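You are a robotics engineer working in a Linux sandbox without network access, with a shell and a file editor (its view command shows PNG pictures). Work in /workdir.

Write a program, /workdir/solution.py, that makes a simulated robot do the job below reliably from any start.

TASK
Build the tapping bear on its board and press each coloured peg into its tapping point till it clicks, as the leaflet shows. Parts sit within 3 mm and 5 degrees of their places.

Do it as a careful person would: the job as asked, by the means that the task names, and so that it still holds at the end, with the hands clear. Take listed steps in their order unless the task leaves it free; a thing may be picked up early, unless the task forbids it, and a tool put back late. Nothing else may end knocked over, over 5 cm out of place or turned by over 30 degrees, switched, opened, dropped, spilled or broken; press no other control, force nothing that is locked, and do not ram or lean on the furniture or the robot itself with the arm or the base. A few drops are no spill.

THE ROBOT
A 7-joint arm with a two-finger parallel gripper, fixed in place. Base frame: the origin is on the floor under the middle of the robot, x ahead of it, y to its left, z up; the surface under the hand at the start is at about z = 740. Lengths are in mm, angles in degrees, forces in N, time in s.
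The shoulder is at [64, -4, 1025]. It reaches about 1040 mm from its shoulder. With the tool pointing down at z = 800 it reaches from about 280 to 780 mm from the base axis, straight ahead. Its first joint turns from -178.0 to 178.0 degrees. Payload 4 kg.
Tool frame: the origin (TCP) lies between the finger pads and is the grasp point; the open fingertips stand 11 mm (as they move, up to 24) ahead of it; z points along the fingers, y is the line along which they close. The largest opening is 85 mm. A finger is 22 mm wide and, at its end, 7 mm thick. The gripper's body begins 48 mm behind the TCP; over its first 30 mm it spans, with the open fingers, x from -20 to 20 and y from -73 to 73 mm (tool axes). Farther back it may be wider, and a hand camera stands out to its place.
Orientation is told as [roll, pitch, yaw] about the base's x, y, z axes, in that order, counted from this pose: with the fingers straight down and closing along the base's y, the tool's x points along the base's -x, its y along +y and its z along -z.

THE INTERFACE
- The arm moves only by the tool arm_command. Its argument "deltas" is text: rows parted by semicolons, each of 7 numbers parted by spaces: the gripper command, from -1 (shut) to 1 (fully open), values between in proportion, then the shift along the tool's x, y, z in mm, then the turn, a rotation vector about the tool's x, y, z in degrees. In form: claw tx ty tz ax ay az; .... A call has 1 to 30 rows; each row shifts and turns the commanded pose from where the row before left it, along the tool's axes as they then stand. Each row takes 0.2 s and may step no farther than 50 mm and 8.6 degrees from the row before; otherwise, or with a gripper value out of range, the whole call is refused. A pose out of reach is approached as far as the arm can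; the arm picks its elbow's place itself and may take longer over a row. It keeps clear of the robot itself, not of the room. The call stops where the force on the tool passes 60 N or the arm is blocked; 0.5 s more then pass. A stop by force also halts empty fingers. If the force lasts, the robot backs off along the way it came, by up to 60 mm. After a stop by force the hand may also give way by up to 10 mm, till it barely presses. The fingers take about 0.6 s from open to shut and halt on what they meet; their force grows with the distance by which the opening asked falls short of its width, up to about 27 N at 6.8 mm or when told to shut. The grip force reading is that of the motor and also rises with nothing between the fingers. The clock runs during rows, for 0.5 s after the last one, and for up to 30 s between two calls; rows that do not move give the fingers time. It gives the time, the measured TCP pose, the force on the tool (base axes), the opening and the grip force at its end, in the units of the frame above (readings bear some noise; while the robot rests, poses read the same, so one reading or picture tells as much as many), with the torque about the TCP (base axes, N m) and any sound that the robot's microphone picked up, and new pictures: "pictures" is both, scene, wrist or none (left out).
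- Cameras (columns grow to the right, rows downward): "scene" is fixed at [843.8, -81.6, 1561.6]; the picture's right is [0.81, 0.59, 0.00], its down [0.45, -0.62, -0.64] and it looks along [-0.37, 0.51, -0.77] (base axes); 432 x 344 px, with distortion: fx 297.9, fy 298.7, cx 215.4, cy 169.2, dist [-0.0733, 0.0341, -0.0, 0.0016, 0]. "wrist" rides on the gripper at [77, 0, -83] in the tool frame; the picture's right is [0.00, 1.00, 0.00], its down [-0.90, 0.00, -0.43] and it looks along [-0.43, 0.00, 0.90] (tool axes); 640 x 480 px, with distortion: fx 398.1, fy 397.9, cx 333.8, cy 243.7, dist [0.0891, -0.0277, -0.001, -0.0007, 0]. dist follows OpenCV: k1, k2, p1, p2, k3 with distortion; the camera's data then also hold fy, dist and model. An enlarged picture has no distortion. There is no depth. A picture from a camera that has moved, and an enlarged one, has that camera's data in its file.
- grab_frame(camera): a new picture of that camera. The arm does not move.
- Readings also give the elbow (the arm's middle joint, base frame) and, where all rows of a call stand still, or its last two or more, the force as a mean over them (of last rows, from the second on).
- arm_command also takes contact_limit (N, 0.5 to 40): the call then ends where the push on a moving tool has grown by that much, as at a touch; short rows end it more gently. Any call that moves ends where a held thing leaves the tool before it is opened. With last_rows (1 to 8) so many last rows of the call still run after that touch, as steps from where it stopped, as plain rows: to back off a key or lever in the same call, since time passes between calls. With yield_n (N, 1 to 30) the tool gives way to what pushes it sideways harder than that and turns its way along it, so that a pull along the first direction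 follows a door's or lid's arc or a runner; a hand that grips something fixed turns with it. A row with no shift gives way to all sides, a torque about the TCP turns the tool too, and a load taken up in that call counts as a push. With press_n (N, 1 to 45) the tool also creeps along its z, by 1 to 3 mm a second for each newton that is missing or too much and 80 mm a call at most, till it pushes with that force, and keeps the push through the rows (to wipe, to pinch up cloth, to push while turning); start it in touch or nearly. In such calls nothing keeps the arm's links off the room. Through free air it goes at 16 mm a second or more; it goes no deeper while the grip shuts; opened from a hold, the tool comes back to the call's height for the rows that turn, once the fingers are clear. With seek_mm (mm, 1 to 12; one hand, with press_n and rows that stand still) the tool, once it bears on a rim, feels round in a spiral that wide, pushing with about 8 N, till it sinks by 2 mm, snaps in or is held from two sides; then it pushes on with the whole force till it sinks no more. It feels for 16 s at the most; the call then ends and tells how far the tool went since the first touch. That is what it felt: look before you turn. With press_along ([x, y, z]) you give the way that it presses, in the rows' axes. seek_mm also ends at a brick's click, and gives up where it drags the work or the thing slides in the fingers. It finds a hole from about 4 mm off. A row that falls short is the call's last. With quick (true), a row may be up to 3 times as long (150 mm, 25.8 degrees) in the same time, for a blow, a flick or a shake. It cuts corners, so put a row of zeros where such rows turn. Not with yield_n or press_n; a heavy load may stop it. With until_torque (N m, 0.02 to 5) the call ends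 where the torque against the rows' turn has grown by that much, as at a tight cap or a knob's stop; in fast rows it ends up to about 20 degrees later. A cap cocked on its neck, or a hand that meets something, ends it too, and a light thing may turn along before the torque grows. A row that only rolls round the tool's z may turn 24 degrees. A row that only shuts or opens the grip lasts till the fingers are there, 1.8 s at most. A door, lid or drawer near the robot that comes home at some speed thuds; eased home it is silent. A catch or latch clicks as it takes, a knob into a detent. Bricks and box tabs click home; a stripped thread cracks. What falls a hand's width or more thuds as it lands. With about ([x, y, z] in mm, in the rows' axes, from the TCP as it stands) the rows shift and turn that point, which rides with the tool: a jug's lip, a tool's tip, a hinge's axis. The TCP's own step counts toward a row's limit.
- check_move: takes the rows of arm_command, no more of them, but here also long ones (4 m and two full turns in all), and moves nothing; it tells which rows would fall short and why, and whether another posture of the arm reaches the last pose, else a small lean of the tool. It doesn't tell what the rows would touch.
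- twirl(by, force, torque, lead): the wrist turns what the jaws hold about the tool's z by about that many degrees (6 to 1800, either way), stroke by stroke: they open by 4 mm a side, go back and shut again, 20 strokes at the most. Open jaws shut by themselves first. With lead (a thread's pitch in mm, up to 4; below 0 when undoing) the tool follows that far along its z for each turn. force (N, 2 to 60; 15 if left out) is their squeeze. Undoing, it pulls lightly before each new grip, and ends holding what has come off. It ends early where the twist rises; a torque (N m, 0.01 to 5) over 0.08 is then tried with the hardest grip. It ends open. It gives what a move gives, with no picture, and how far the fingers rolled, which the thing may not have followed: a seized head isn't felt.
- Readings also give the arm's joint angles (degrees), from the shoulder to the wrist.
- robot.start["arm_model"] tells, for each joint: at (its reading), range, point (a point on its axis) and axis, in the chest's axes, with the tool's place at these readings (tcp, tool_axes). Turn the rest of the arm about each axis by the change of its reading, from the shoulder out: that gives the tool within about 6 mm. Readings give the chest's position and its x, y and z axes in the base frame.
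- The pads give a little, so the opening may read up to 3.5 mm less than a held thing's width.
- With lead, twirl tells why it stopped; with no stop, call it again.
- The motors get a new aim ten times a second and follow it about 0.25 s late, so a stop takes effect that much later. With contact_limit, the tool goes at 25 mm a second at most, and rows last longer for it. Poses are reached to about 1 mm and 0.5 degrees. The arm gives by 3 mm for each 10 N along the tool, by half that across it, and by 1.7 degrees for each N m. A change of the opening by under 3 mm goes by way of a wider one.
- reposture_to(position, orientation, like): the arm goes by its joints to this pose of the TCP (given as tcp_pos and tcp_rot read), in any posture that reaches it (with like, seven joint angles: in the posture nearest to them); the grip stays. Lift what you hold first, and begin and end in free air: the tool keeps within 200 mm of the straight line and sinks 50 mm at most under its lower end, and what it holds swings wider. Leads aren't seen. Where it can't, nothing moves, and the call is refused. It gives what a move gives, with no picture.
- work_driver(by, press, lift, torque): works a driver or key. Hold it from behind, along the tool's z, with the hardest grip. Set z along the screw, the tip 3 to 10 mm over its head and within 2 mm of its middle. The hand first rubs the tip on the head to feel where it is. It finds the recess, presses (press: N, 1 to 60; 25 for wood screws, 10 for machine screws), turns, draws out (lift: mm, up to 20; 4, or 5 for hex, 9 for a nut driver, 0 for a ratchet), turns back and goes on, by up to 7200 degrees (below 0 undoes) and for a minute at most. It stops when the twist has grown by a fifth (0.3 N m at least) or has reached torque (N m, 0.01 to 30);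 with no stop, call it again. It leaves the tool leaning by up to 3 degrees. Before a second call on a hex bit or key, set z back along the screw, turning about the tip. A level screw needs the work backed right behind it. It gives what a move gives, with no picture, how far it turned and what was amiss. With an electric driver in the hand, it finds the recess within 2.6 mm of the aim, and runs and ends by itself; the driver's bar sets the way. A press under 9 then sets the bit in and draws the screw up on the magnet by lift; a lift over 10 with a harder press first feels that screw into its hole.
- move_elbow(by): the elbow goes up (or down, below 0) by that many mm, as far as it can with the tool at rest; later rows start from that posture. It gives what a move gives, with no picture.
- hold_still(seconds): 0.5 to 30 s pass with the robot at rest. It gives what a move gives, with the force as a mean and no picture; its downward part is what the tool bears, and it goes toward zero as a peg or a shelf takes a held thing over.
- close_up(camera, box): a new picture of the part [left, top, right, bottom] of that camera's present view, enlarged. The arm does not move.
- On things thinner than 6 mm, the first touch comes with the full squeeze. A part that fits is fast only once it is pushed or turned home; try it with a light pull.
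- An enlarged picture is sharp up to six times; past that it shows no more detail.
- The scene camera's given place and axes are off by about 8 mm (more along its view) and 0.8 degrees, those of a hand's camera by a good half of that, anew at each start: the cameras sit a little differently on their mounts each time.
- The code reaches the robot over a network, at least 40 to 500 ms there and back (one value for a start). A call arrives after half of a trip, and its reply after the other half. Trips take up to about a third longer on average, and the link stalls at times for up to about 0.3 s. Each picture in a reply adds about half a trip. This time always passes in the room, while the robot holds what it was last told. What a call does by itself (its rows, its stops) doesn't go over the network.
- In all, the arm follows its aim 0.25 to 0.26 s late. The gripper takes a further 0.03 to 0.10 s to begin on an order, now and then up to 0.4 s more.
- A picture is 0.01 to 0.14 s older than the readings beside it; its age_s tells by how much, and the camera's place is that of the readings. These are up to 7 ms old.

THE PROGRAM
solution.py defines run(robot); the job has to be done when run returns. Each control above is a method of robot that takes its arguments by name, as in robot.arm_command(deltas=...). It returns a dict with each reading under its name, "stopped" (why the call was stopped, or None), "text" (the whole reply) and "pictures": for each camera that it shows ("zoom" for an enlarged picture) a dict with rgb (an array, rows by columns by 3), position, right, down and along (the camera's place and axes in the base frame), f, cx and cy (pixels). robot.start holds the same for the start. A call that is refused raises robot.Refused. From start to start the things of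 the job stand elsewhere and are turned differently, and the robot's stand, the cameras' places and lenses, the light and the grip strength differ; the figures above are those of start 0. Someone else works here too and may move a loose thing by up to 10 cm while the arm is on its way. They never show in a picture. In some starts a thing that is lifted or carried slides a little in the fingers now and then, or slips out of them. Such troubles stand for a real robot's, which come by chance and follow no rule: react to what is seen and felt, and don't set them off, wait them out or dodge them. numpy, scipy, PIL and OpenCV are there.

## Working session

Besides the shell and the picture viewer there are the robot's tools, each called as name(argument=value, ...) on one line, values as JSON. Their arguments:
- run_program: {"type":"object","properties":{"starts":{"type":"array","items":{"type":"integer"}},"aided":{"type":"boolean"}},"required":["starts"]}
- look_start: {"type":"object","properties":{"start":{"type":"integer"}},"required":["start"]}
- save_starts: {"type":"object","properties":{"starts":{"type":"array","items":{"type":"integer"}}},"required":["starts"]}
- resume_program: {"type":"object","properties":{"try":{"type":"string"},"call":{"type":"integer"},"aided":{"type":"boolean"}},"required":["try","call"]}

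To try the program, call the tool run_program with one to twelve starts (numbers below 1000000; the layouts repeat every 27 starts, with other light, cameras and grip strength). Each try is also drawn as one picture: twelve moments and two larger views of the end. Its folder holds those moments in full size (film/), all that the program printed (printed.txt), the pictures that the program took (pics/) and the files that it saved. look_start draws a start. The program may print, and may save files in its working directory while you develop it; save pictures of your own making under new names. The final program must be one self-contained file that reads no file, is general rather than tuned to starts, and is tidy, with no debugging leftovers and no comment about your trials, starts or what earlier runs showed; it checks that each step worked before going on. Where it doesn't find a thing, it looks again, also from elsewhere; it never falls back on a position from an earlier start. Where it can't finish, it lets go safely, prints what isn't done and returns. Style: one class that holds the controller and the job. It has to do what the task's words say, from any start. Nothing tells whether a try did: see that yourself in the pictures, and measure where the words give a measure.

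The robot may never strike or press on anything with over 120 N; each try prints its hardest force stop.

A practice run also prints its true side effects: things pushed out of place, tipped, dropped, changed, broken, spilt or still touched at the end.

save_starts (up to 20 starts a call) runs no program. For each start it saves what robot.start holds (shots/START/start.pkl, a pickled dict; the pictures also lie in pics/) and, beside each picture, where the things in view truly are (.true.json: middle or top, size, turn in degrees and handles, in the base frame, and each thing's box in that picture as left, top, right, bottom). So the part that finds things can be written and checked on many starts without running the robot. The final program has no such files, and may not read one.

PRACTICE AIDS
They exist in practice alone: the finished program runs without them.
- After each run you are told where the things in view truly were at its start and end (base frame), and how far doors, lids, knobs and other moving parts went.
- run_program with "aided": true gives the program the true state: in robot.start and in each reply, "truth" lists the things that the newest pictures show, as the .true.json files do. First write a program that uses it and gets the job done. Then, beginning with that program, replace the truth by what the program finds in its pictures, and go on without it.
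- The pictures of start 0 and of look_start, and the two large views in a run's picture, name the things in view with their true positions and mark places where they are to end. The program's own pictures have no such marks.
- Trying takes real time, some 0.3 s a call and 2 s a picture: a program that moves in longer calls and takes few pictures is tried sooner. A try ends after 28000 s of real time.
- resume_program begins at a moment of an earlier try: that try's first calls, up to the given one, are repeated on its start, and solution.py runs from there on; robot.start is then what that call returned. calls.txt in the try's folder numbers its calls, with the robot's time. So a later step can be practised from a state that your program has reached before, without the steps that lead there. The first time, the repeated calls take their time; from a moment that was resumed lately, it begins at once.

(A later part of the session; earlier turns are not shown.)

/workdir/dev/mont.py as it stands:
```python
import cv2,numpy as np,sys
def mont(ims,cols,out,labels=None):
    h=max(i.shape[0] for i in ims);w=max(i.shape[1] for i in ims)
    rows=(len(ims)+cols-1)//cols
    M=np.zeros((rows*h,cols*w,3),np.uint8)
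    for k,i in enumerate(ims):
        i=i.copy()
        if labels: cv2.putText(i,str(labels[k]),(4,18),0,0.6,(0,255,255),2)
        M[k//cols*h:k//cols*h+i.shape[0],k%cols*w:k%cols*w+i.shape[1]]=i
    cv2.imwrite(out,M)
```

run_program(starts=[0], aided=true)

```text
start 0: the program ran to its end; ended at 21 s after 13 calls; force stops 0; side effects: none; picture: runs/004_start0/film.png
truly, at the start (base frame, mm): bear board middle [476.0, 464.0, 754.0], turned -41.0 degrees; bear body middle [788.0, 384.0, 754.0], turned -30.0 degrees; bear head middle [343.0, 730.0, 754.0], turned 158.0 degrees; bear arm middle [608.0, 299.0, 748.0], turned -26.0 degrees; bear arm middle [291.0, 578.0, 748.0], turned 138.0 degrees; bear leg middle [228.0, 519.0, 748.0], turned -128.0 degrees; bear leg middle [157.0, 625.0, 748.0], turned 91.0 degrees; red peg middle [650.0, 147.0, 755.0], turned -94.0 degrees; orange peg middle [641.0, 104.0, 755.0], turned -52.0 degrees; yellow peg middle [696.0, 257.0, 755.0], turned 5.0 degrees; green peg middle [491.0, 200.0, 755.0], turned 43.0 degrees; blue peg middle [665.0, 227.0, 755.0], turned -42.0 degrees; purple peg middle [514.0, 174.0, 755.0], turned 163.0 degrees; pink peg middle [635.0, 63.0, 755.0], turned -44.0 degrees; white peg middle [705.0, 148.0, 755.0], turned 161.0 degrees; peg block middle [569.0, 209.0, 748.0], turned -45.0 degrees
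truly, at the end (base frame, mm): bear board middle [476.0, 464.0, 754.0], turned -41.0 degrees; bear body middle [788.0, 384.0, 754.0], turned -30.0 degrees; bear head middle [343.0, 730.0, 754.0], turned 158.0 degrees; bear arm middle [608.0, 299.0, 748.0], turned -26.0 degrees; bear arm middle [291.0, 578.0, 748.0], turned 138.0 degrees; bear leg middle [228.0, 519.0, 748.0], turned -128.0 degrees; bear leg middle [157.0, 625.0, 748.0], turned 91.0 degrees; red peg middle [650.0, 147.0, 755.0], turned -94.0 degrees; orange peg middle [641.0, 104.0, 755.0], turned -52.0 degrees; yellow peg middle [696.0, 257.0, 755.0], turned 5.0 degrees; green peg middle [491.0, 200.0, 755.0], turned 43.0 degrees; blue peg middle [665.0, 227.0, 755.0], turned -42.0 degrees; purple peg middle [514.0, 174.0, 755.0], turned 163.0 degrees; white peg middle [705.0, 148.0, 755.0], turned 161.0 degrees; blue lead middle [817.0, 7.0, 742.0]; black lead middle [878.0, 23.0, 743.0]
 'joint angles', 'elbow', "joints allow a turn about the tool's z of", 'chest position', 'chest axes', 'truth', 'pictures'])
{'position': array([ 497.7,  479.2, 1090.8]), 'right': array([-7.046e-01,  7.096e-01, -7.000e-04]), 'down': array([0.4509, 0.4485, 0.7717]), 'along': array([ 0.5479,  0.5434, -0.636 ]), 'f': 818.4, 'cx': 658.8, 'cy': 486.6, 'age_s': 0.136, 'rgb': (480, 640, 3)} 2.06 times; it has an f, cx and cy of its own
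{'position': array([ 497.6,  479.2, 1090.9]), 'right': array([-7.045e-01,  7.097e-01, -5.000e-04]), 'down': array([0.4509, 0.4482, 0.7719]), 'along': array([ 0.548 ,  0.5435, -0.6357]), 'f': 818.7, 'cx': 30.9, 'cy': 486.9, 'age_s': 0.128, 'rgb': (480, 640, 3)} 2.06 times; it has an f, cx and cy of its own
{'position': array([ 497.5,  479.2, 1091. ]), 'right': array([-7.045e-01,  7.097e-01, -4.000e-04]), 'down': array([0.4509, 0.4481, 0.772 ]), 'along': array([ 0.548 ,  0.5436, -0.6357]), 'f': 815.6, 'cx': 656.5, 'cy': 7.4, 'age_s': 0.12, 'rgb': (480, 640, 3)} 2.05 times; it has an f, cx and cy of its own
{'position': array([ 497.5,  479.2, 1091. ]), 'right': array([-7.044e-01,  7.098e-01, -4.000e-04]), 'down': array([0.4509, 0.4481, 0.7719]), 'along': array([ 0.548 ,  0.5435, -0.6357]), 'f': 815.6, 'cx': 32.1, 'cy': 7.4, 'age_s': 0.126, 'rgb': (480, 640, 3)} 2.05 times; it has an f, cx and cy of its own
{'position': array([ 497.5,  479.3, 1090.9]), 'right': array([-7.045e-01,  7.097e-01, -4.000e-04]), 'down': array([0.451 , 0.4482, 0.7719]), 'along': array([ 0.548 ,  0.5435, -0.6358]), 'f': 801.9, 'cx': 346.4, 'cy': 247.0, 'age_s': 0.122, 'rgb': (480, 640, 3)} 2.01 times; it has an f, cx and cy of its own
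go [ 481.5  469.5 1029. ] -> [540.8, 524.5, 1041.2] [-0.1, -9.7, 45.1] [0.1, -0.2, 0.4] None [46.2, 62.4, -33.6, 6.1, 33.0, 102.9, 175.5] 6.1
go [344.2 732.5 872. ] -> [533.9, 543.2, 1033.5] [-0.4, -10.4, 46.1] [0.2, -0.4, 0.1] None [48.9, 65.0, -47.7, 2.0, 48.3, 103.3, 176.0] 8.9
go [225.8 565.2 900.9] -> [371.3, 423.0, 991.1] [-0.5, -10.5, 46.1] [-0.1, -0.5, -1.0] None [21.3, 36.1, -57.7, 84.8, 37.9, 67.9, 142.4] 11.8
go [772.  376.6 870.7] -> [820.9, 78.9, 986.3] [13.1, -15.8, 4.9] [0.8, 0.1, -0.4] None [-4.7, 71.1, -93.9, 12.8, 77.4, 92.5, 175.6] 16.9
go [624.  232.6 870.7] -> [644.7, -3.5, 918.9] [13.1, -16.2, 4.9] [-0.3, 0.5, 0.2] None [-44.0, 74.5, -99.5, 83.9, 74.6, 80.1, 144.2] 19.2
go [648.5 225.3 836.6] -> [673.4, -8.5, 889.0] [15.2, -35.3, -0.3] [-1.9, 1.2, 0.0] None [-51.9, 80.1, -96.6, 102.0, 97.1, 60.6, 129.3] 20.8
```

```bash
cd /workdir; ls runs/004_start0 runs/004_start0/pics; head -30 runs/004_start0/printed.txt; cat runs/004_start0/calls.txt | cut -c1-200
```

```text
runs/004_start0:
calls.txt
film
film.png
pics
printed.txt
solution.py

runs/004_start0/pics:
000_scene.json
000_scene.png
000_wrist.json
000_wrist.png
001_scene.json
001_scene.png
001_wrist.json
001_wrist.png
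002_zoom.json
002_zoom.png
003_zoom.json
003_zoom.png
004_zoom.json
004_zoom.png
005_zoom.json
005_zoom.png
006_zoom.json
006_zoom.png
007_wrist.json
007_wrist.png
008_wrist.json
008_wrist.png
010_wrist.json
010_wrist.png
011_wrist.json
011_wrist.png
013_wrist.json
013_wrist.png
014_wrist.json
014_wrist.png
015_zoom.json
015_zoom.png
go [ 574.2  554.2 1047.4] -> [572.8, 554.5, 1047.3] [-0.1, -24.8, 45.0] [-1.0, 0.5, 0.0] None [44.6, 48.3, -9.9, 38.1, 10.1, 69.4, 173.9] 2.3
time: 2.3
tcp_pos: [572.8, 554.5, 1047.3]
tcp_rot: [-0.1, -24.8, 45.0]
force: [-1.0, 0.5, 0.0]
torque: [0.01, 0.02, 0.0]
grip_width: 85.0
grip_force: 0.0
joint angles: [44.6, 48.3, -9.9, 38.1, 10.1, 69.4, 173.9]
elbow: [286.2, 215.1, 1303.5]
joints allow a turn about the tool's z of: [360.0, 0.0]
chest position: [0.0, -0.1, 1024.8]
chest axes: [[1.0, 0.0, 0.0], [0.0, 1.0, 0.0], [0.0, 0.0, 1.0]]
dict_keys(['stopped', 'text', 'time', 'tcp_pos', 'tcp_rot', 'force', 'torque', 'grip_width', 'grip_force', 'joint angles', 'elbow', "joints allow a turn about the tool's z of", 'chest position', 'chest axes', 'truth', 'pictures'])
{'position': array([ 497.7,  479.2, 1090.8]), 'right': array([-7.046e-01,  7.096e-01, -7.000e-04]), 'down': array([0.4509, 0.4485, 0.7717]), 'along': array([ 0.5479,  0.5434, -0.636 ]), 'f': 818.4, 'cx': 658.8, 'cy': 486.6, 'age_s': 0.136, 'rgb': (480, 640, 3)} 2.06 times; it has an f, cx and cy of its own
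{'position': array([ 497.6,  479.2, 1090.9]), 'right': array([-7.045e-01,  7.097e-01, -5.000e-04]), 'down': array([0.4509, 0.4482, 0.7719]), 'along': array([ 0.548 ,  0.5435, -0.6357]), 'f': 818.7, 'cx': 30.9, 'cy': 486.9, 'age_s': 0.128, 'rgb': (480, 640, 3)} 2.06 times; it has an f, cx and cy of its own
{'position': array([ 497.5,  479.2, 1091. ]), 'right': array([-7.045e-01,  7.097e-01, -4.000e-04]), 'down': array([0.4509, 0.4481, 0.772 ]), 'along': array([ 0.548 ,  0.5436, -0.6357]), 'f': 815.6, 'cx': 656.5, 'cy': 7.4, 'age_s': 0.12, 'rgb': (480, 640, 3)} 2.05 times; it has an f, cx and cy of its own
{'position': array([ 497.5,  479.2, 1091. ]), 'right': array([-7.044e-01,  7.098e-01, -4.000e-04]), 'down': array([0.4509, 0.4481, 0.7719]), 'along': array([ 0.548 ,  0.5435, -0.6357]), 'f': 815.6, 'cx': 32.1, 'cy': 7.4, 'age_s': 0.126, 'rgb': (480, 640, 3)} 2.05 times; it has an f, cx and cy of its own
{'position': array([ 497.5,  479.3, 1090.9]), 'right': array([-7.045e-01,  7.097e-01, -4.000e-04]), 'down': array([0.451 , 0.4482, 0.7719]), 'along': array([ 0.548 ,  0.5435, -0.6358]), 'f': 801.9, 'cx': 346.4, 'cy': 247.0, 'age_s': 0.122, 'rgb': (480, 640, 3)} 2.01 times; it has an f, cx and cy of its own
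go [ 481.5  469.5 1029. ] -> [540.8, 524.5, 1041.2] [-0.1, -9.7, 45.1] [0.1, -0.2, 0.4] None [46.2, 62.4, -33.6, 6.1, 33.0, 102.9, 175.5] 6.1
go [344.2 732.5 872. ] -> [533.9, 543.2, 1033.5] [-0.4, -10.4, 46.1] [0.2, -0.4, 0.1] None [48.9, 65.0, -47.7, 2.0, 48.3, 103.3, 176.0] 8.9
go [225.8 565.2 900.9] -> [371.3, 423.0, 991.1] [-0.5, -10.5, 46.1] [-0.1, -0.5, -1.0] None [21.3, 36.1, -57.7, 84.8, 37.9, 67.9, 142.4] 11.8
go [772.  376.6 870.7] -> [820.9, 78.9, 986.3] [13.1, -15.8, 4.9] [0.8, 0.1, -0.4] None [-4.7, 71.1, -93.9, 12.8, 77.4, 92.5, 175.6] 16.9
go [624.  232.6 870.7] -> [644.7, -3.5, 918.9] [13.1, -16.2, 4.9] [-0.3, 0.5, 0.2] None [-44.0, 74.5, -99.5, 83.9, 74.6, 80.1, 144.2] 19.2
go [648.5 225.3 836.6] -> [673.4, -8.5, 889.0] [15.2, -35.3, -0.3] [-1.9, 1.2, 0.0] None [-51.9, 80.1, -96.6, 102.0, 97.1, 60.6, 129.3] 20.8
1 2.3 s arm_command
2 2.8 s close_up
3 3.1 s close_up
4 3.5 s close_up
5 3.8 s close_up
6 4.2 s close_up
7 6.1 s arm_command
8 8.9 s arm_command
9 11.8 s arm_command
10 16.9 s arm_command
11 19.2 s arm_command
12 20.8 s arm_command
13 21.1 s close_up
```

View /workdir/runs/004_start0/film.png

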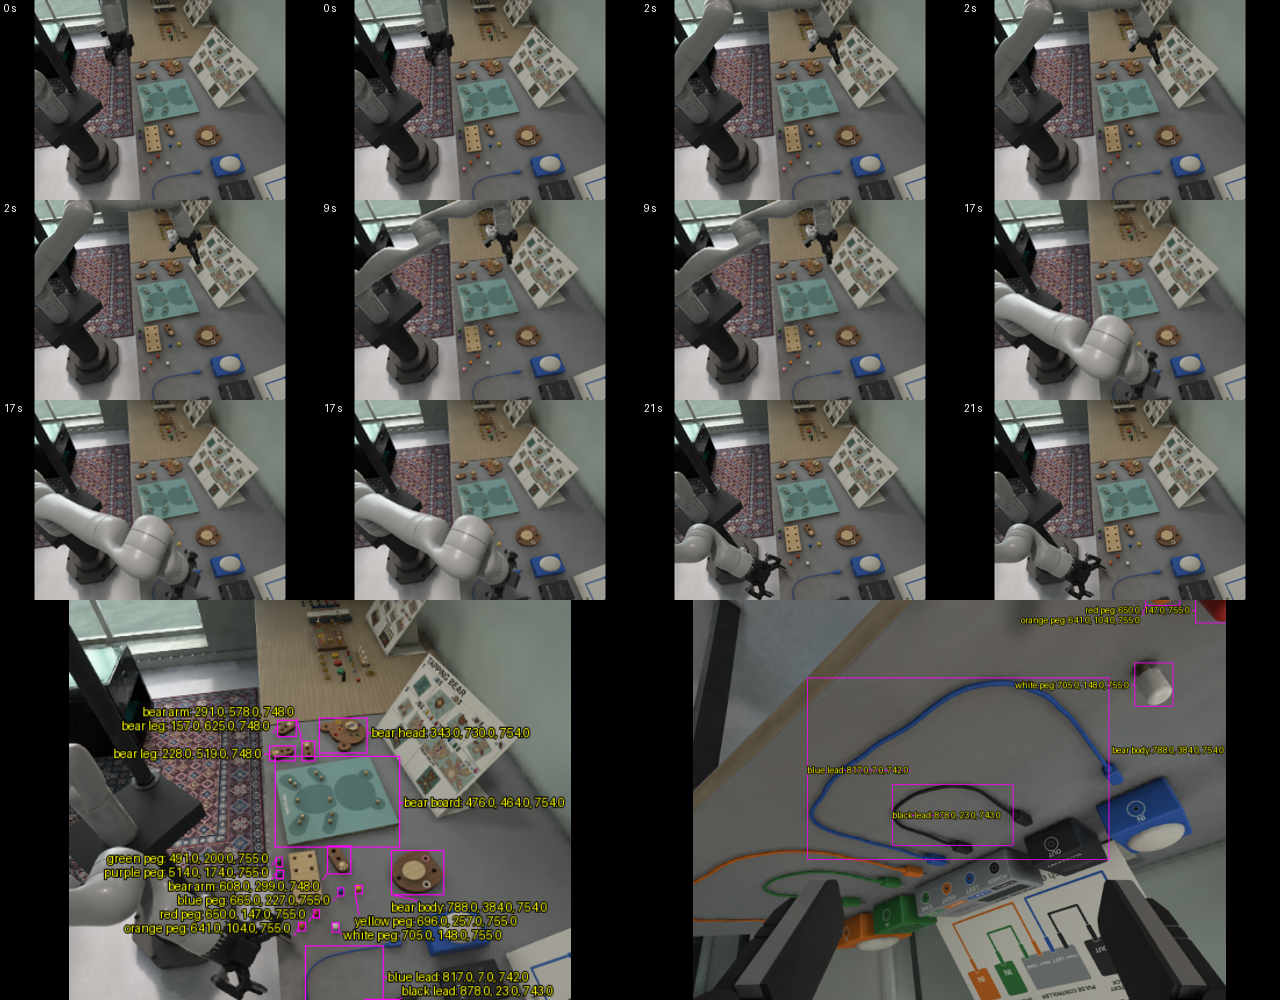

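View /workdir/runs/004_start0/pics/001_wrist.png

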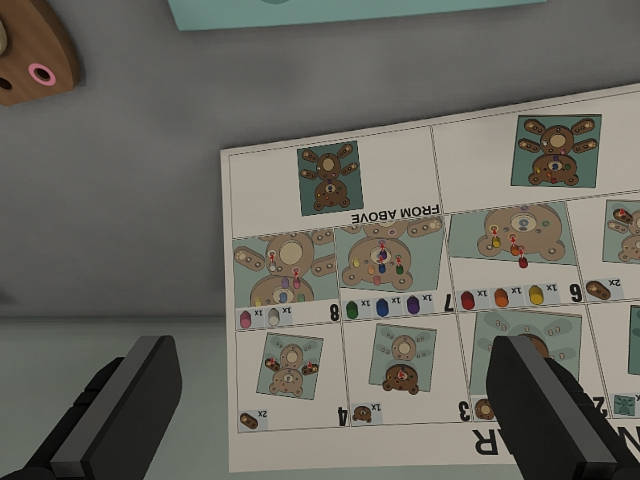

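View /workdir/runs/004_start0/pics/006_zoom.png

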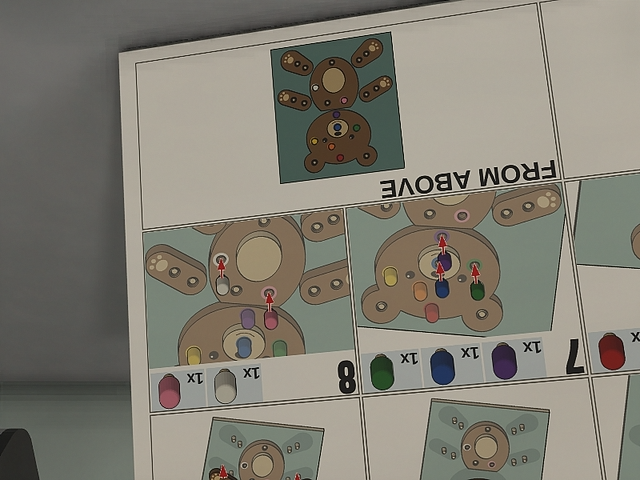

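```bash
cd /workdir; cat > dev/base.py <<'E'
import numpy as np, cv2, json, pickle, time
from scipy.spatial.transform import Rotation as Rot
DOWN=np.diag([-1.,1.,-1.])
def rmat(rpy): return Rot.from_euler('xyz',rpy,degrees=True).as_matrix()@DOWN
def rz(a): return Rot.from_euler('z',a,degrees=True).as_matrix()
def ori(yaw,pitch=0,roll=0): return rmat([roll,pitch,yaw])
class B:
    def __init__(s,robot):
        s.r=robot; s.last=robot.start; s.sync(); s.g=1.0
    def rows(s,p,R,step=45,ang=8,p0=None,R0=None):
        p0=s.p if p0 is None else p0; R0=s.R if R0 is None else R0
        rv=Rot.from_matrix(R0.T@R).as_rotvec(degrees=True)
        n=int(max(1,np.ceil(np.linalg.norm(p-p0)/step),np.ceil(np.linalg.norm(rv)/ang)))
        out=[];Rc=R0
        for i in range(n):
            out.append([s.g,*(Rc.T@(p-p0)/n),*(rv/n)])
            Rc=Rc@Rot.from_rotvec(rv/n,degrees=True).as_matrix()
        return out
    def send(s,rows,**k):
        r=s.r.arm_command(deltas='; '.join(' '.join(f'{v:.3f}' for v in row) for row in rows),**k)
        s.last=r
        return r
    def go(s,p,R=None,step=45,ang=8,**k):
        p=np.array(p,float);R=s.R if R is None else R
        rows=s.rows(p,R,step,ang)
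        pic=k.pop('pictures','none')
        while rows:
            r=s.send(rows[:30],pictures=pic if len(rows)<=30 else 'none',**k);rows=rows[30:]
            if r['stopped']: break
        s.p=p;s.R=R
        print('go',np.round(p,1),'->',r['tcp_pos'],r['tcp_rot'],r['force'],r['stopped'],r['joint angles'],r['time'])
        if r['stopped'] or np.linalg.norm(p-r['tcp_pos'])>4: print(r['text']); s.sync()
        return r
    def sync(s):
        s.p=np.array(s.last['tcp_pos'],float);s.R=rmat(s.last['tcp_rot'])
    def grip(s,w,n=1,**k):
        s.g=w/42.5-1
        r=s.send([[s.g,0,0,0,0,0,0]]*n,**k)
        print('grip',w,r['grip_width'],r['grip_force'],r['tcp_pos'],r['force'],r['time'])
        return r
    def camgo(s,target,dist,yaw,pitch=0,**k):
        R=ori(yaw,pitch)
        along=R@np.array([-0.43,0,0.903])
        c=np.array(target)-dist*along
        return s.go(c-R@np.array([77,0,-83.]),R,**k)
E
cat dev/base.py > solution.py; cat >> solution.py <<'E'
def run(robot):
    b=B(robot)
    r=b.camgo([640,690,860],380,35,-25,pictures='wrist')
    for box in ([100,120,320,285],[320,120,540,285],[100,250,320,415],[320,250,540,415]):
        z=robot.close_up(camera='wrist',box=box)
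    b.go([450,400,1000],ori(-40,0))
    b.go([450,400,1000],ori(-135,10))
    b.camgo([476,464,755],380,-135,25,pictures='wrist')
    b.camgo([343,730,755],220,-112,30,pictures='wrist')
    robot.close_up(camera='wrist',box=[180,120,500,360])
    b.camgo([228,570,755],250,-112,25,pictures='wrist')
    robot.close_up(camera='wrist',box=[180,120,500,360])
    b.camgo([788,384,755],220,-153,35,pictures='wrist')
    robot.close_up(camera='wrist',box=[180,120,500,360])
    b.camgo([610,220,755],220,-153,25,pictures='wrist')
    b.camgo([665,227,755],190,-153,-10,pictures='wrist')
    robot.close_up(camera='wrist',box=[260,190,410,300])
    b.camgo([436,424,755],200,-135,-10,pictures='wrist')
    robot.close_up(camera='wrist',box=[220,140,440,305])
    b.go([450,400,950],ori(-135,0))
    for w in (60,40,15,0):
        b.grip(w,pictures='wrist')
E
```

```text
(no output)
```

run_program(starts=[0], aided=true)

```text
start 0: the program ran to its end; ended at 34 s after 24 calls; force stops 0; side effects: none; picture: runs/005_start0/film.png
truly, at the start (base frame, mm): bear board middle [476.0, 464.0, 754.0], turned -41.0 degrees; bear body middle [788.0, 384.0, 754.0], turned -30.0 degrees; bear head middle [343.0, 730.0, 754.0], turned 158.0 degrees; bear arm middle [608.0, 299.0, 748.0], turned -26.0 degrees; bear arm middle [291.0, 578.0, 748.0], turned 138.0 degrees; bear leg middle [228.0, 519.0, 748.0], turned -128.0 degrees; bear leg middle [157.0, 625.0, 748.0], turned 91.0 degrees; red peg middle [650.0, 147.0, 755.0], turned -94.0 degrees; orange peg middle [641.0, 104.0, 755.0], turned -52.0 degrees; yellow peg middle [696.0, 257.0, 755.0], turned 5.0 degrees; green peg middle [491.0, 200.0, 755.0], turned 43.0 degrees; blue peg middle [665.0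, 227.0, 755.0], turned -42.0 degrees; purple peg middle [514.0, 174.0, 755.0], turned 163.0 degrees; pink peg middle [635.0, 63.0, 755.0], turned -44.0 degrees; white peg middle [705.0, 148.0, 755.0], turned 161.0 degrees; peg block middle [569.0, 209.0, 748.0], turned -45.0 degrees
truly, at the end (base frame, mm): bear board middle [476.0, 464.0, 754.0], turned -41.0 degrees; bear body middle [788.0, 384.0, 754.0], turned -30.0 degrees; bear head middle [343.0, 730.0, 754.0], turned 158.0 degrees; bear arm middle [608.0, 299.0, 748.0], turned -26.0 degrees; bear arm middle [291.0, 578.0, 748.0], turned 138.0 degrees; bear leg middle [228.0, 519.0, 748.0], turned -128.0 degrees; bear leg middle [157.0, 625.0, 748.0], turned 91.0 degrees; red peg middle [650.0, 147.0, 755.0], turned -94.0 degrees; orange peg middle [641.0, 104.0, 755.0], turned -52.0 degrees; yellow peg middle [696.0, 257.0, 755.0], turned 5.0 degrees; green peg middle [491.0, 200.0, 755.0], turned 43.0 degrees; blue peg middle [665.0, 227.0, 755.0], turned -42.0 degrees; purple peg middle [514.0, 174.0, 755.0], turned 163.0 degrees; pink peg middle [635.0, 63.0, 755.0], turned -44.0 degrees; white peg middle [705.0, 148.0, 755.0], turned 161.0 degrees; peg block middle [569.0, 209.0, 748.0], turned -45.0 degrees
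go [ 485.8  582.  1059.3] -> [483.3, 583.7, 1058.3] [0.1, -24.8, 35.1] [-1.2, 0.2, 0.3] None [55.2, 43.0, -7.3, 46.2, 16.0, 68.7, 152.6] 2.1
go [ 450.  400. 1000.] -> [450.1, 400.5, 999.0] [0.2, -0.3, -40.1] [0.1, -0.3, 0.7] None [48.3, 36.1, 5.0, 64.2, -2.7, 79.6, 96.1] 6.6
go [ 450.  400. 1000.] -> [450.1, 400.2, 1000.1] [0.0, 9.9, -134.8] [0.6, 0.5, 0.6] None [61.2, 30.0, 25.9, 78.0, -15.0, 65.3, 10.9] 9.7
go [ 453.6  441.6 1027.3] -> [453.3, 442.7, 1026.4] [0.3, 25.0, -134.8] [0.8, 0.7, -0.3] None [66.8, 24.0, 26.1, 87.0, -13.9, 46.6, 7.5] 10.8
go [327.  690.5 864. ] -> [327.1, 690.4, 862.5] [0.0, 29.7, -112.2] [0.9, 1.0, 0.0] None [75.6, 49.8, 13.0, 72.8, -18.4, 29.4, 11.8] 13.3
go [215.8 539.7 897.3] -> [216.4, 538.5, 898.2] [-0.2, 25.1, -111.9] [-0.4, -0.3, -1.1] None [87.9, 29.0, 18.0, 105.2, -16.5, 22.6, 8.0] 15.6
go [741.7 360.4 859.8] -> [743.3, 359.3, 857.9] [-0.3, 34.9, -153.1] [-0.2, 0.5, 0.1] None [35.7, 52.4, 16.1, 71.6, -29.0, 24.1, 20.4] 19.4
go [580.7 205.1 867.3] -> [581.1, 203.3, 867.0] [0.1, 25.4, -152.9] [-0.4, 0.7, 0.3] None [25.3, 31.6, 8.4, 107.4, -26.3, 17.7, 31.5] 21.7
go [682.8 236.1 841.4] -> [685.4, 236.6, 842.6] [0.4, -9.9, -152.9] [-0.5, 0.2, -1.0] None [22.4, 75.5, 13.6, 11.1, -11.5, 103.5, 7.6] 24.4
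go [454.3 442.3 849.6] -> [454.3, 442.5, 849.3] [0.3, -9.8, -134.8] [0.5, 0.0, 0.5] None [51.6, 56.1, 9.1, 53.7, -7.4, 80.6, 1.2] 27.2
go [450. 400. 950.] -> [450.9, 400.3, 950.0] [0.2, 0.0, -134.7] [-0.3, -1.0, -0.3] None [51.4, 38.2, 10.9, 70.0, -6.8, 72.5, 4.5] 29.1
grip 60 60.1 0.0 [451.0, 400.4, 949.6] [0.1, 0.1, 0.5] 30.2
grip 40 39.8 0.0 [451.1, 400.3, 949.4] [-1.1, 0.2, -0.1] 31.5
grip 15 15.0 0.0 [451.1, 400.3, 949.4] [0.2, 0.6, 0.6] 32.7
grip 0 0.1 21.0 [451.1, 400.3, 949.4] [0.1, 0.5, -0.4] 34.0
```

```bash
cd /workdir; ls runs/005_start0/pics/*.png; python3 -c "
import sys,glob;sys.path.insert(0,'dev')
from mont import *
F=sorted(glob.glob('runs/005_start0/pics/*.png'))[2:]
mont([cv2.imread(f)[::-1,::-1] for f in F[1:5]][::-1],2,'dev/m1.png')
mont([cv2.imread(f) for f in F[5:11]],3,'dev/m2.png',[f[-13:] for f in F[5:11]])
mont([cv2.imread(f) for f in F[11:17]],3,'dev/m3.png',[f[-13:] for f in F[11:17]])
mont([cv2.imread(f) for f in F[17:]],3,'dev/m4.png',[f[-13:] for f in F[17:]])
"
```

```text
runs/005_start0/pics/000_scene.png
runs/005_start0/pics/000_wrist.png
runs/005_start0/pics/001_wrist.png
runs/005_start0/pics/002_zoom.png
runs/005_start0/pics/003_zoom.png
runs/005_start0/pics/004_zoom.png
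runs/005_start0/pics/005_zoom.png
runs/005_start0/pics/009_wrist.png
runs/005_start0/pics/010_wrist.png
runs/005_start0/pics/012_zoom.png
runs/005_start0/pics/013_wrist.png
runs/005_start0/pics/014_zoom.png
runs/005_start0/pics/015_wrist.png
runs/005_start0/pics/017_zoom.png
runs/005_start0/pics/018_wrist.png
runs/005_start0/pics/019_wrist.png
runs/005_start0/pics/020_zoom.png
runs/005_start0/pics/022_wrist.png
runs/005_start0/pics/023_zoom.png
runs/005_start0/pics/025_wrist.png
runs/005_start0/pics/027_wrist.png
runs/005_start0/pics/028_wrist.png
runs/005_start0/pics/029_wrist.png
```

View /workdir/dev/m1.png

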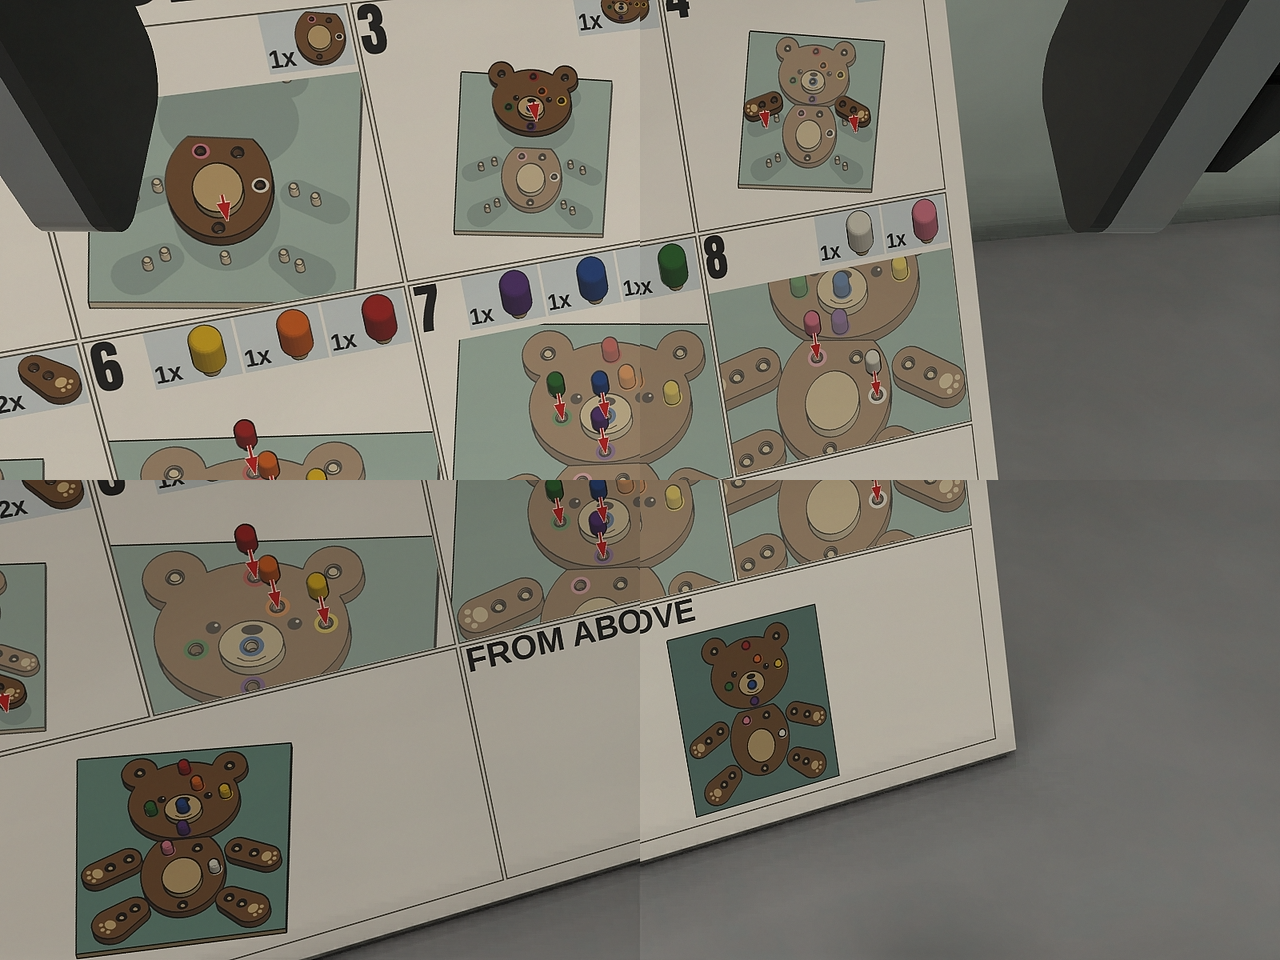

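View /workdir/dev/m2.png

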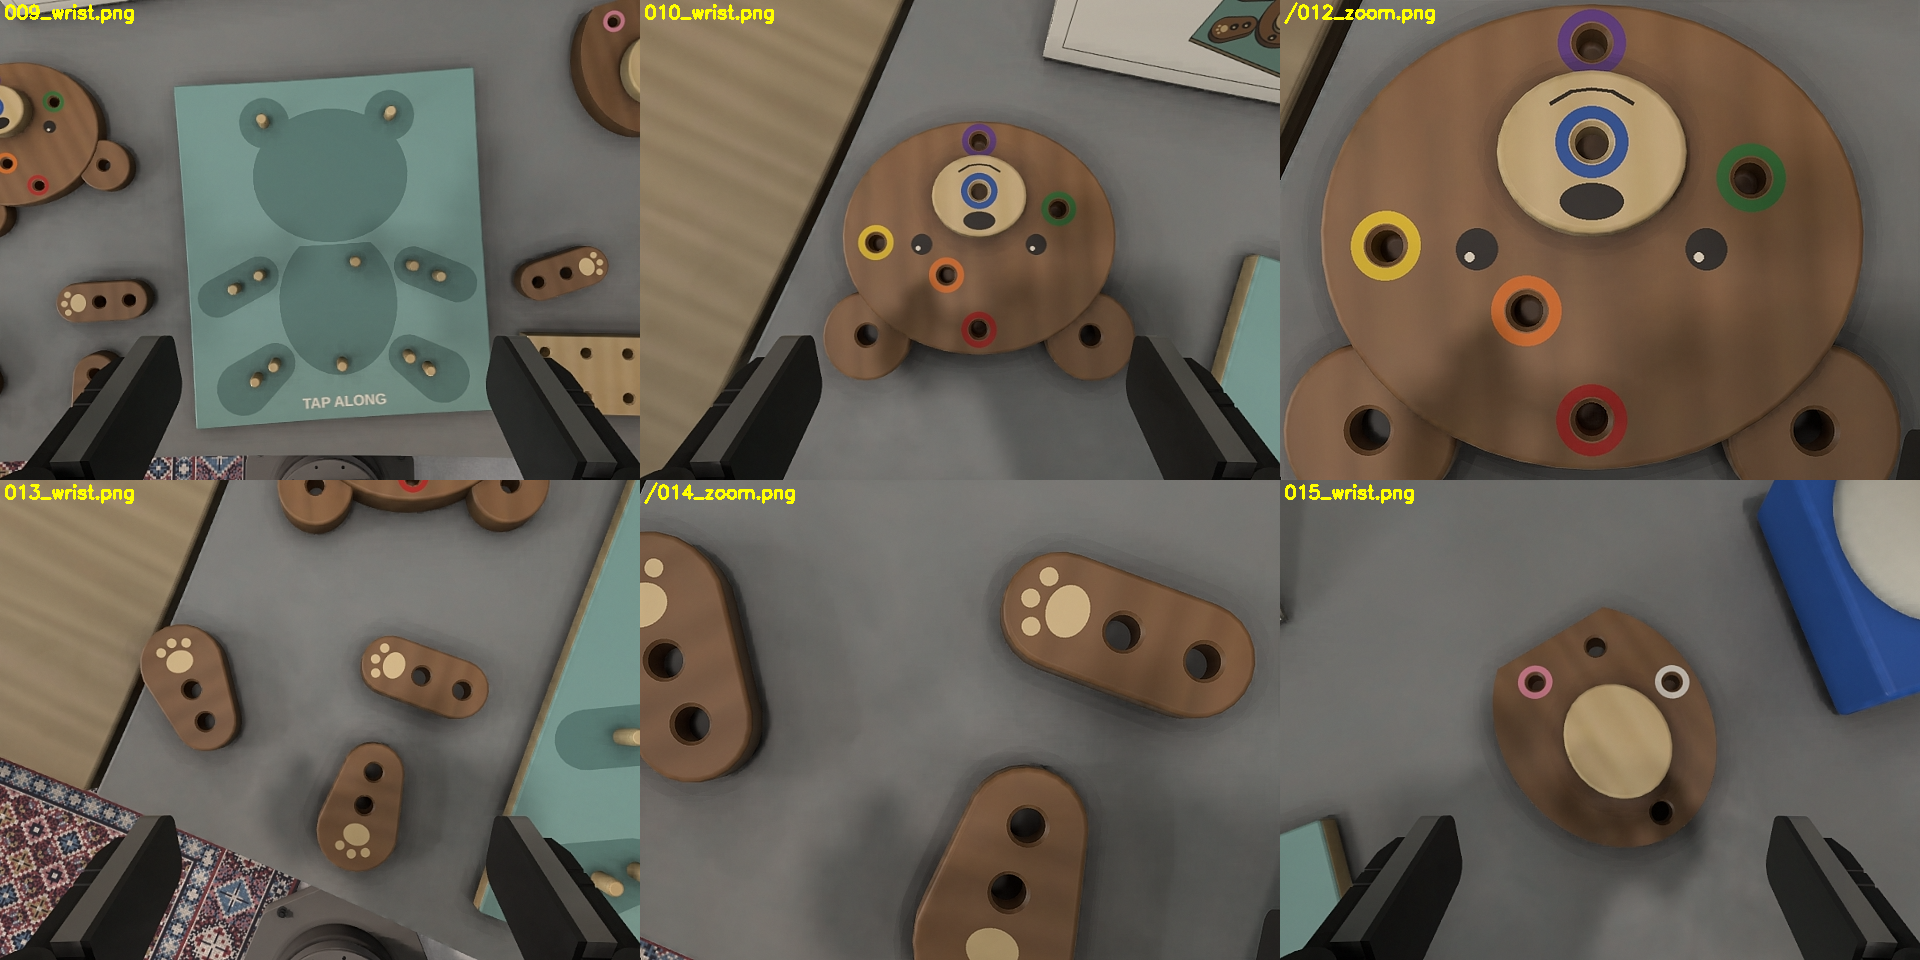

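View /workdir/dev/m3.png

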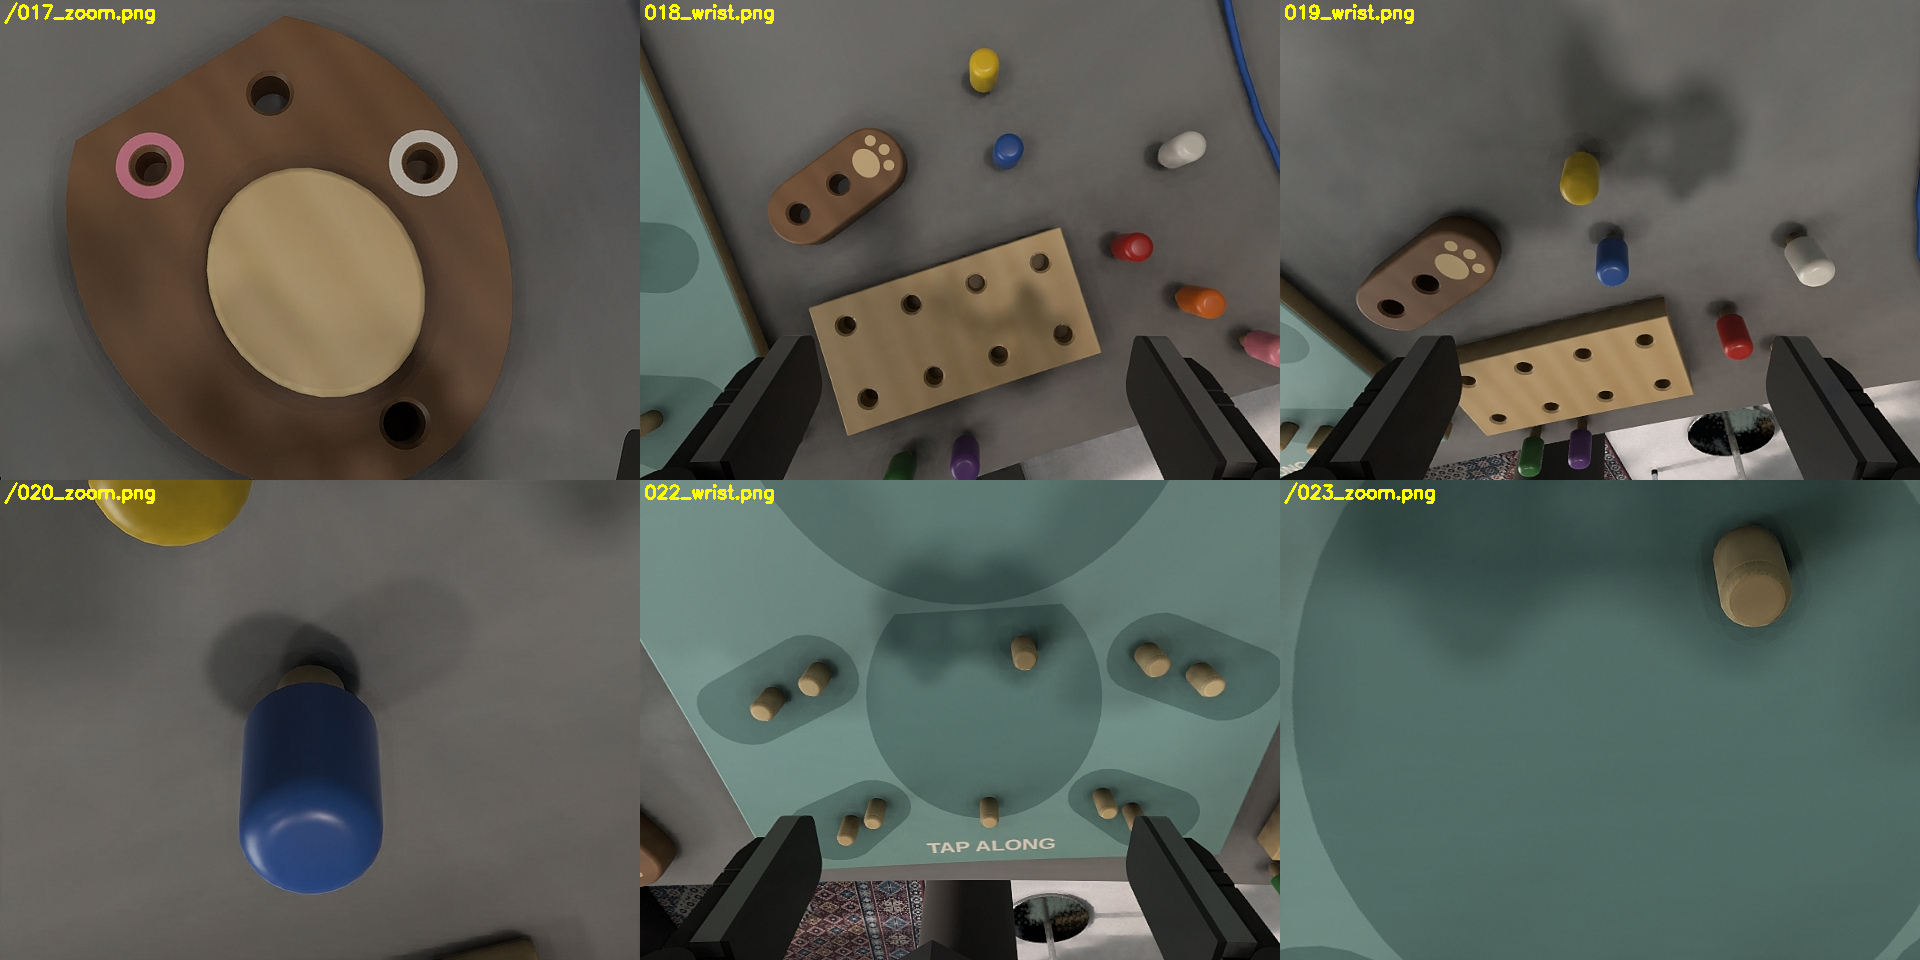

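View /workdir/dev/m4.png

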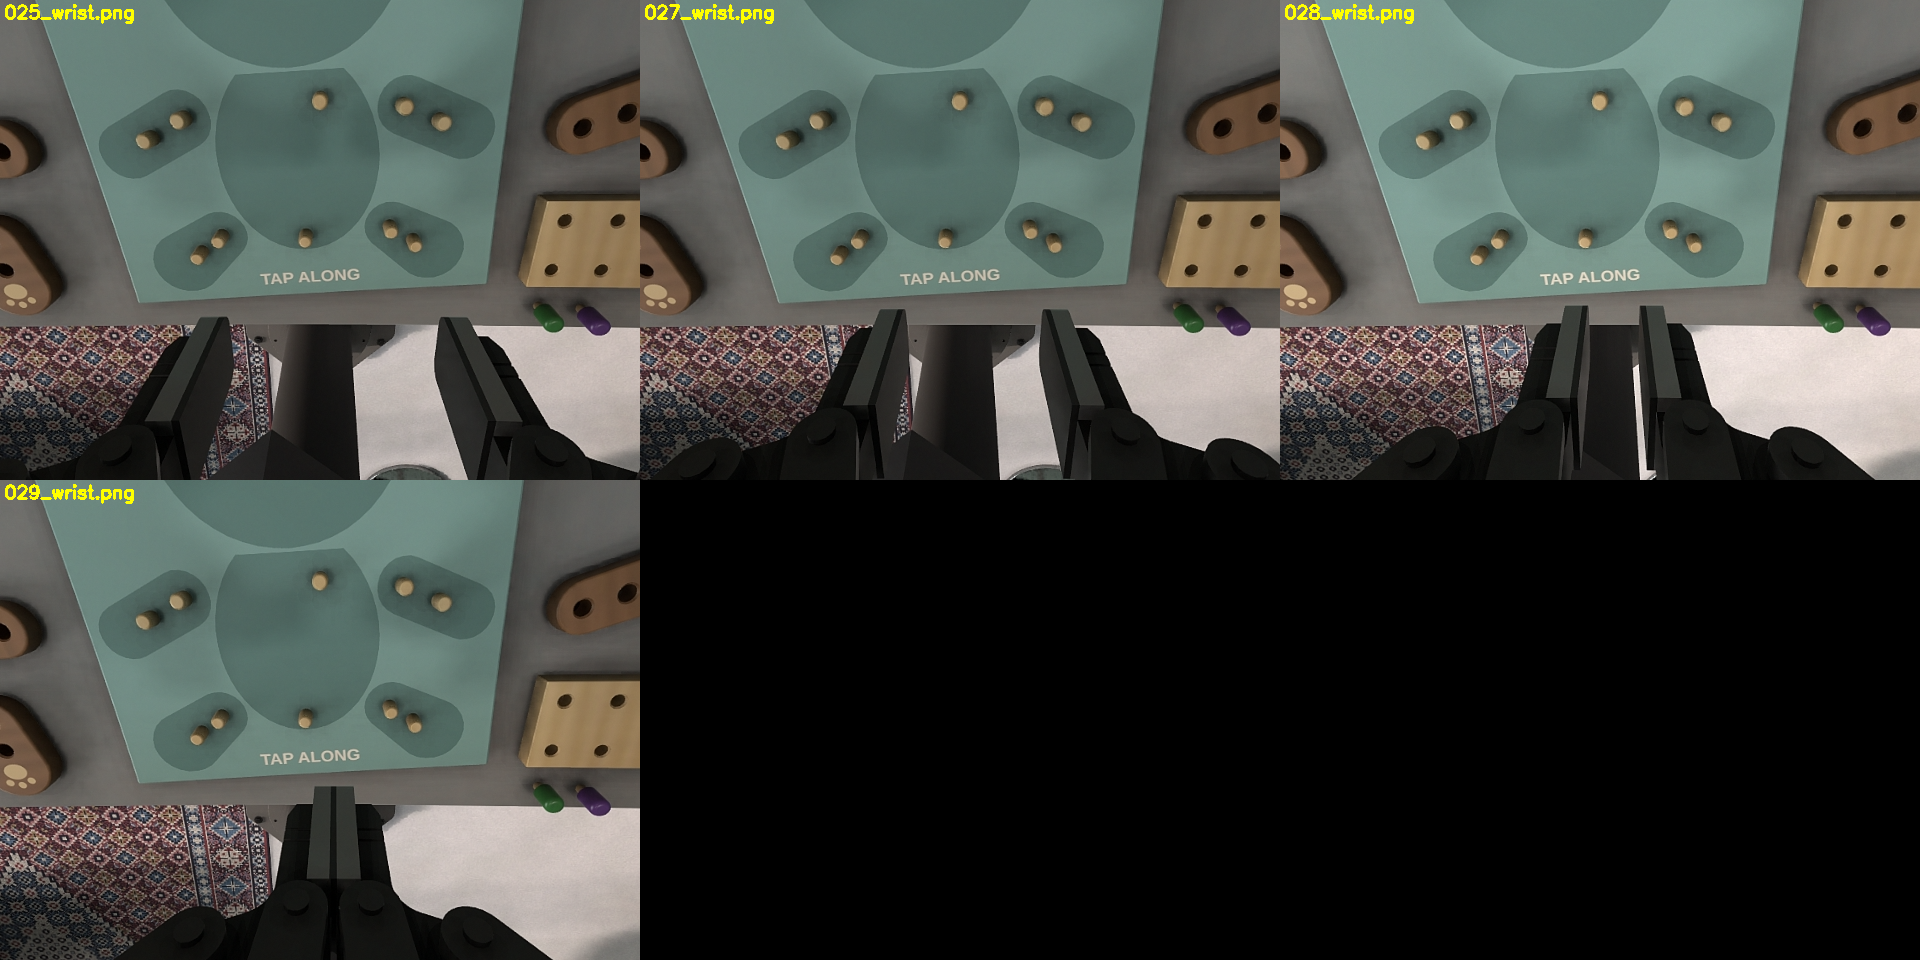

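```bash
cd /workdir; cat > dev/cam.py <<'E'
import numpy as np, cv2, json
from scipy.spatial.transform import Rotation as Rot
def load(path):
    d=json.load(open(path.replace('.png','.json')))
    d['rgb']=cv2.imread(path)[:,:,::-1].copy()
    for k in ('position','right','down','along'): d[k]=np.array(d[k],float)
    return d
def proj(d,P,corr=None):
    R=np.array([d['right'],d['down'],d['along']]).T;c=d['position']
    if corr is not None:
        c=c+R@corr[:3];R=R@Rot.from_rotvec(corr[3:6],degrees=True).as_matrix()
    q=(P-c)@R
    x=q[...,0]/q[...,2];y=q[...,1]/q[...,2]
    k1,k2,p1,p2,k3=d.get('dist',[0]*5)
    r2=x*x+y*y;s=1+k1*r2+k2*r2*r2
    u=x*s+2*p1*x*y+p2*(r2+2*x*x);v=y*s+p1*(r2+2*y*y)+2*p2*x*y
    return np.stack([d['f']*u+d['cx'],d.get('fy',d['f'])*v+d['cy']],-1)
def ortho(d,c,yaw,z,half,s,corr=None,grid=10):
    n=int(2*half*s)
    a=(np.arange(n)-n/2)/s
    X,Y=np.meshgrid(a,-a)
    co,si=np.cos(np.radians(yaw)),np.sin(np.radians(yaw))
    P=np.stack([c[0]+co*X-si*Y,c[1]+si*X+co*Y,np.full_like(X,z)],-1)
    uv=proj(d,P,corr).astype(np.float32)
    im=cv2.remap(d['rgb'][:,:,::-1],uv[...,0],uv[...,1],cv2.INTER_CUBIC)
    if grid:
        o=im.copy()
        for g in range(-(int(half)//grid)*grid,int(half)+1,grid):
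            p=int(n/2+g*s)
            col=(0,255,255) if g==0 else (255,255,255)
            cv2.line(o,(p,0),(p,n),col,1);cv2.line(o,(0,p),(n,p),col,1)
        im=cv2.addWeighted(im,.8,o,.2,0)
        for g in range(-(int(half)//(2*grid))*2*grid,int(half)+1,2*grid):
            p=int(n/2+g*s)
            cv2.putText(im,str(g),(p-10,12),0,.4,(0,255,255),1);cv2.putText(im,str(-g),(0,p+4),0,.4,(0,255,255),1)
    return im
E
python3 -c "
import sys,glob;sys.path.insert(0,'dev')
from mont import *; from cam import *
D='runs/005_start0/pics/'
a=ortho(load(D+'009_wrist.png'),(476,464),-41,752,170,3,grid=20)
b=ortho(load(D+'010_wrist.png'),(343,730),158,756,90,5.6)
cv2.imwrite('dev/m1.png',a)
c=ortho(load(D+'015_wrist.png'),(788,384),-30,756,75,5.6)
e=ortho(load(D+'013_wrist.png'),(291,578),138,756,50,8)
f=ortho(load(D+'013_wrist.png'),(228,519),-128,756,50,8)
mont([b,c],2,'dev/m2.png');mont([e,f],2,'dev/m3.png')
import pickle
for s in range(6):
    p=pickle.load(open(f'shots/{s}/start.pkl','rb'))['pictures']
    print([[p[c][k] for k in ('f','fy','cx','cy','dist')] for c in p])
"
```

```text
[[297.9, 298.7, 215.4, 169.2, array([-0.0733,  0.0341, -0.    ,  0.0016,  0.    ])], [398.1, 397.9, 333.8, 243.7, array([ 0.0891, -0.0277, -0.001 , -0.0007,  0.    ])]]
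[[361.5, 362.4, 215.4, 169.2, array([-0.0733,  0.0341, -0.    ,  0.0016,  0.    ])], [398.1, 397.9, 333.8, 243.7, array([ 0.0891, -0.0277, -0.001 , -0.0007,  0.    ])]]
[[307.2, 308.0, 215.4, 169.2, array([-0.0733,  0.0341, -0.    ,  0.0016,  0.    ])], [398.1, 397.9, 333.8, 243.7, array([ 0.0891, -0.0277, -0.001 , -0.0007,  0.    ])]]
[[353.4, 354.3, 215.4, 169.2, array([-0.0733,  0.0341, -0.    ,  0.0016,  0.    ])], [398.1, 397.9, 333.8, 243.7, array([ 0.0891, -0.0277, -0.001 , -0.0007,  0.    ])]]
[[307.1, 307.9, 215.4, 169.2, array([-0.0733,  0.0341, -0.    ,  0.0016,  0.    ])], [398.1, 397.9, 333.8, 243.7, array([ 0.0891, -0.0277, -0.001 , -0.0007,  0.    ])]]
[[427.7, 428.7, 215.4, 169.2, array([-0.0733,  0.0341, -0.    ,  0.0016,  0.    ])], [398.1, 397.9, 333.8, 243.7, array([ 0.0891, -0.0277, -0.001 , -0.0007,  0.    ])]]
```

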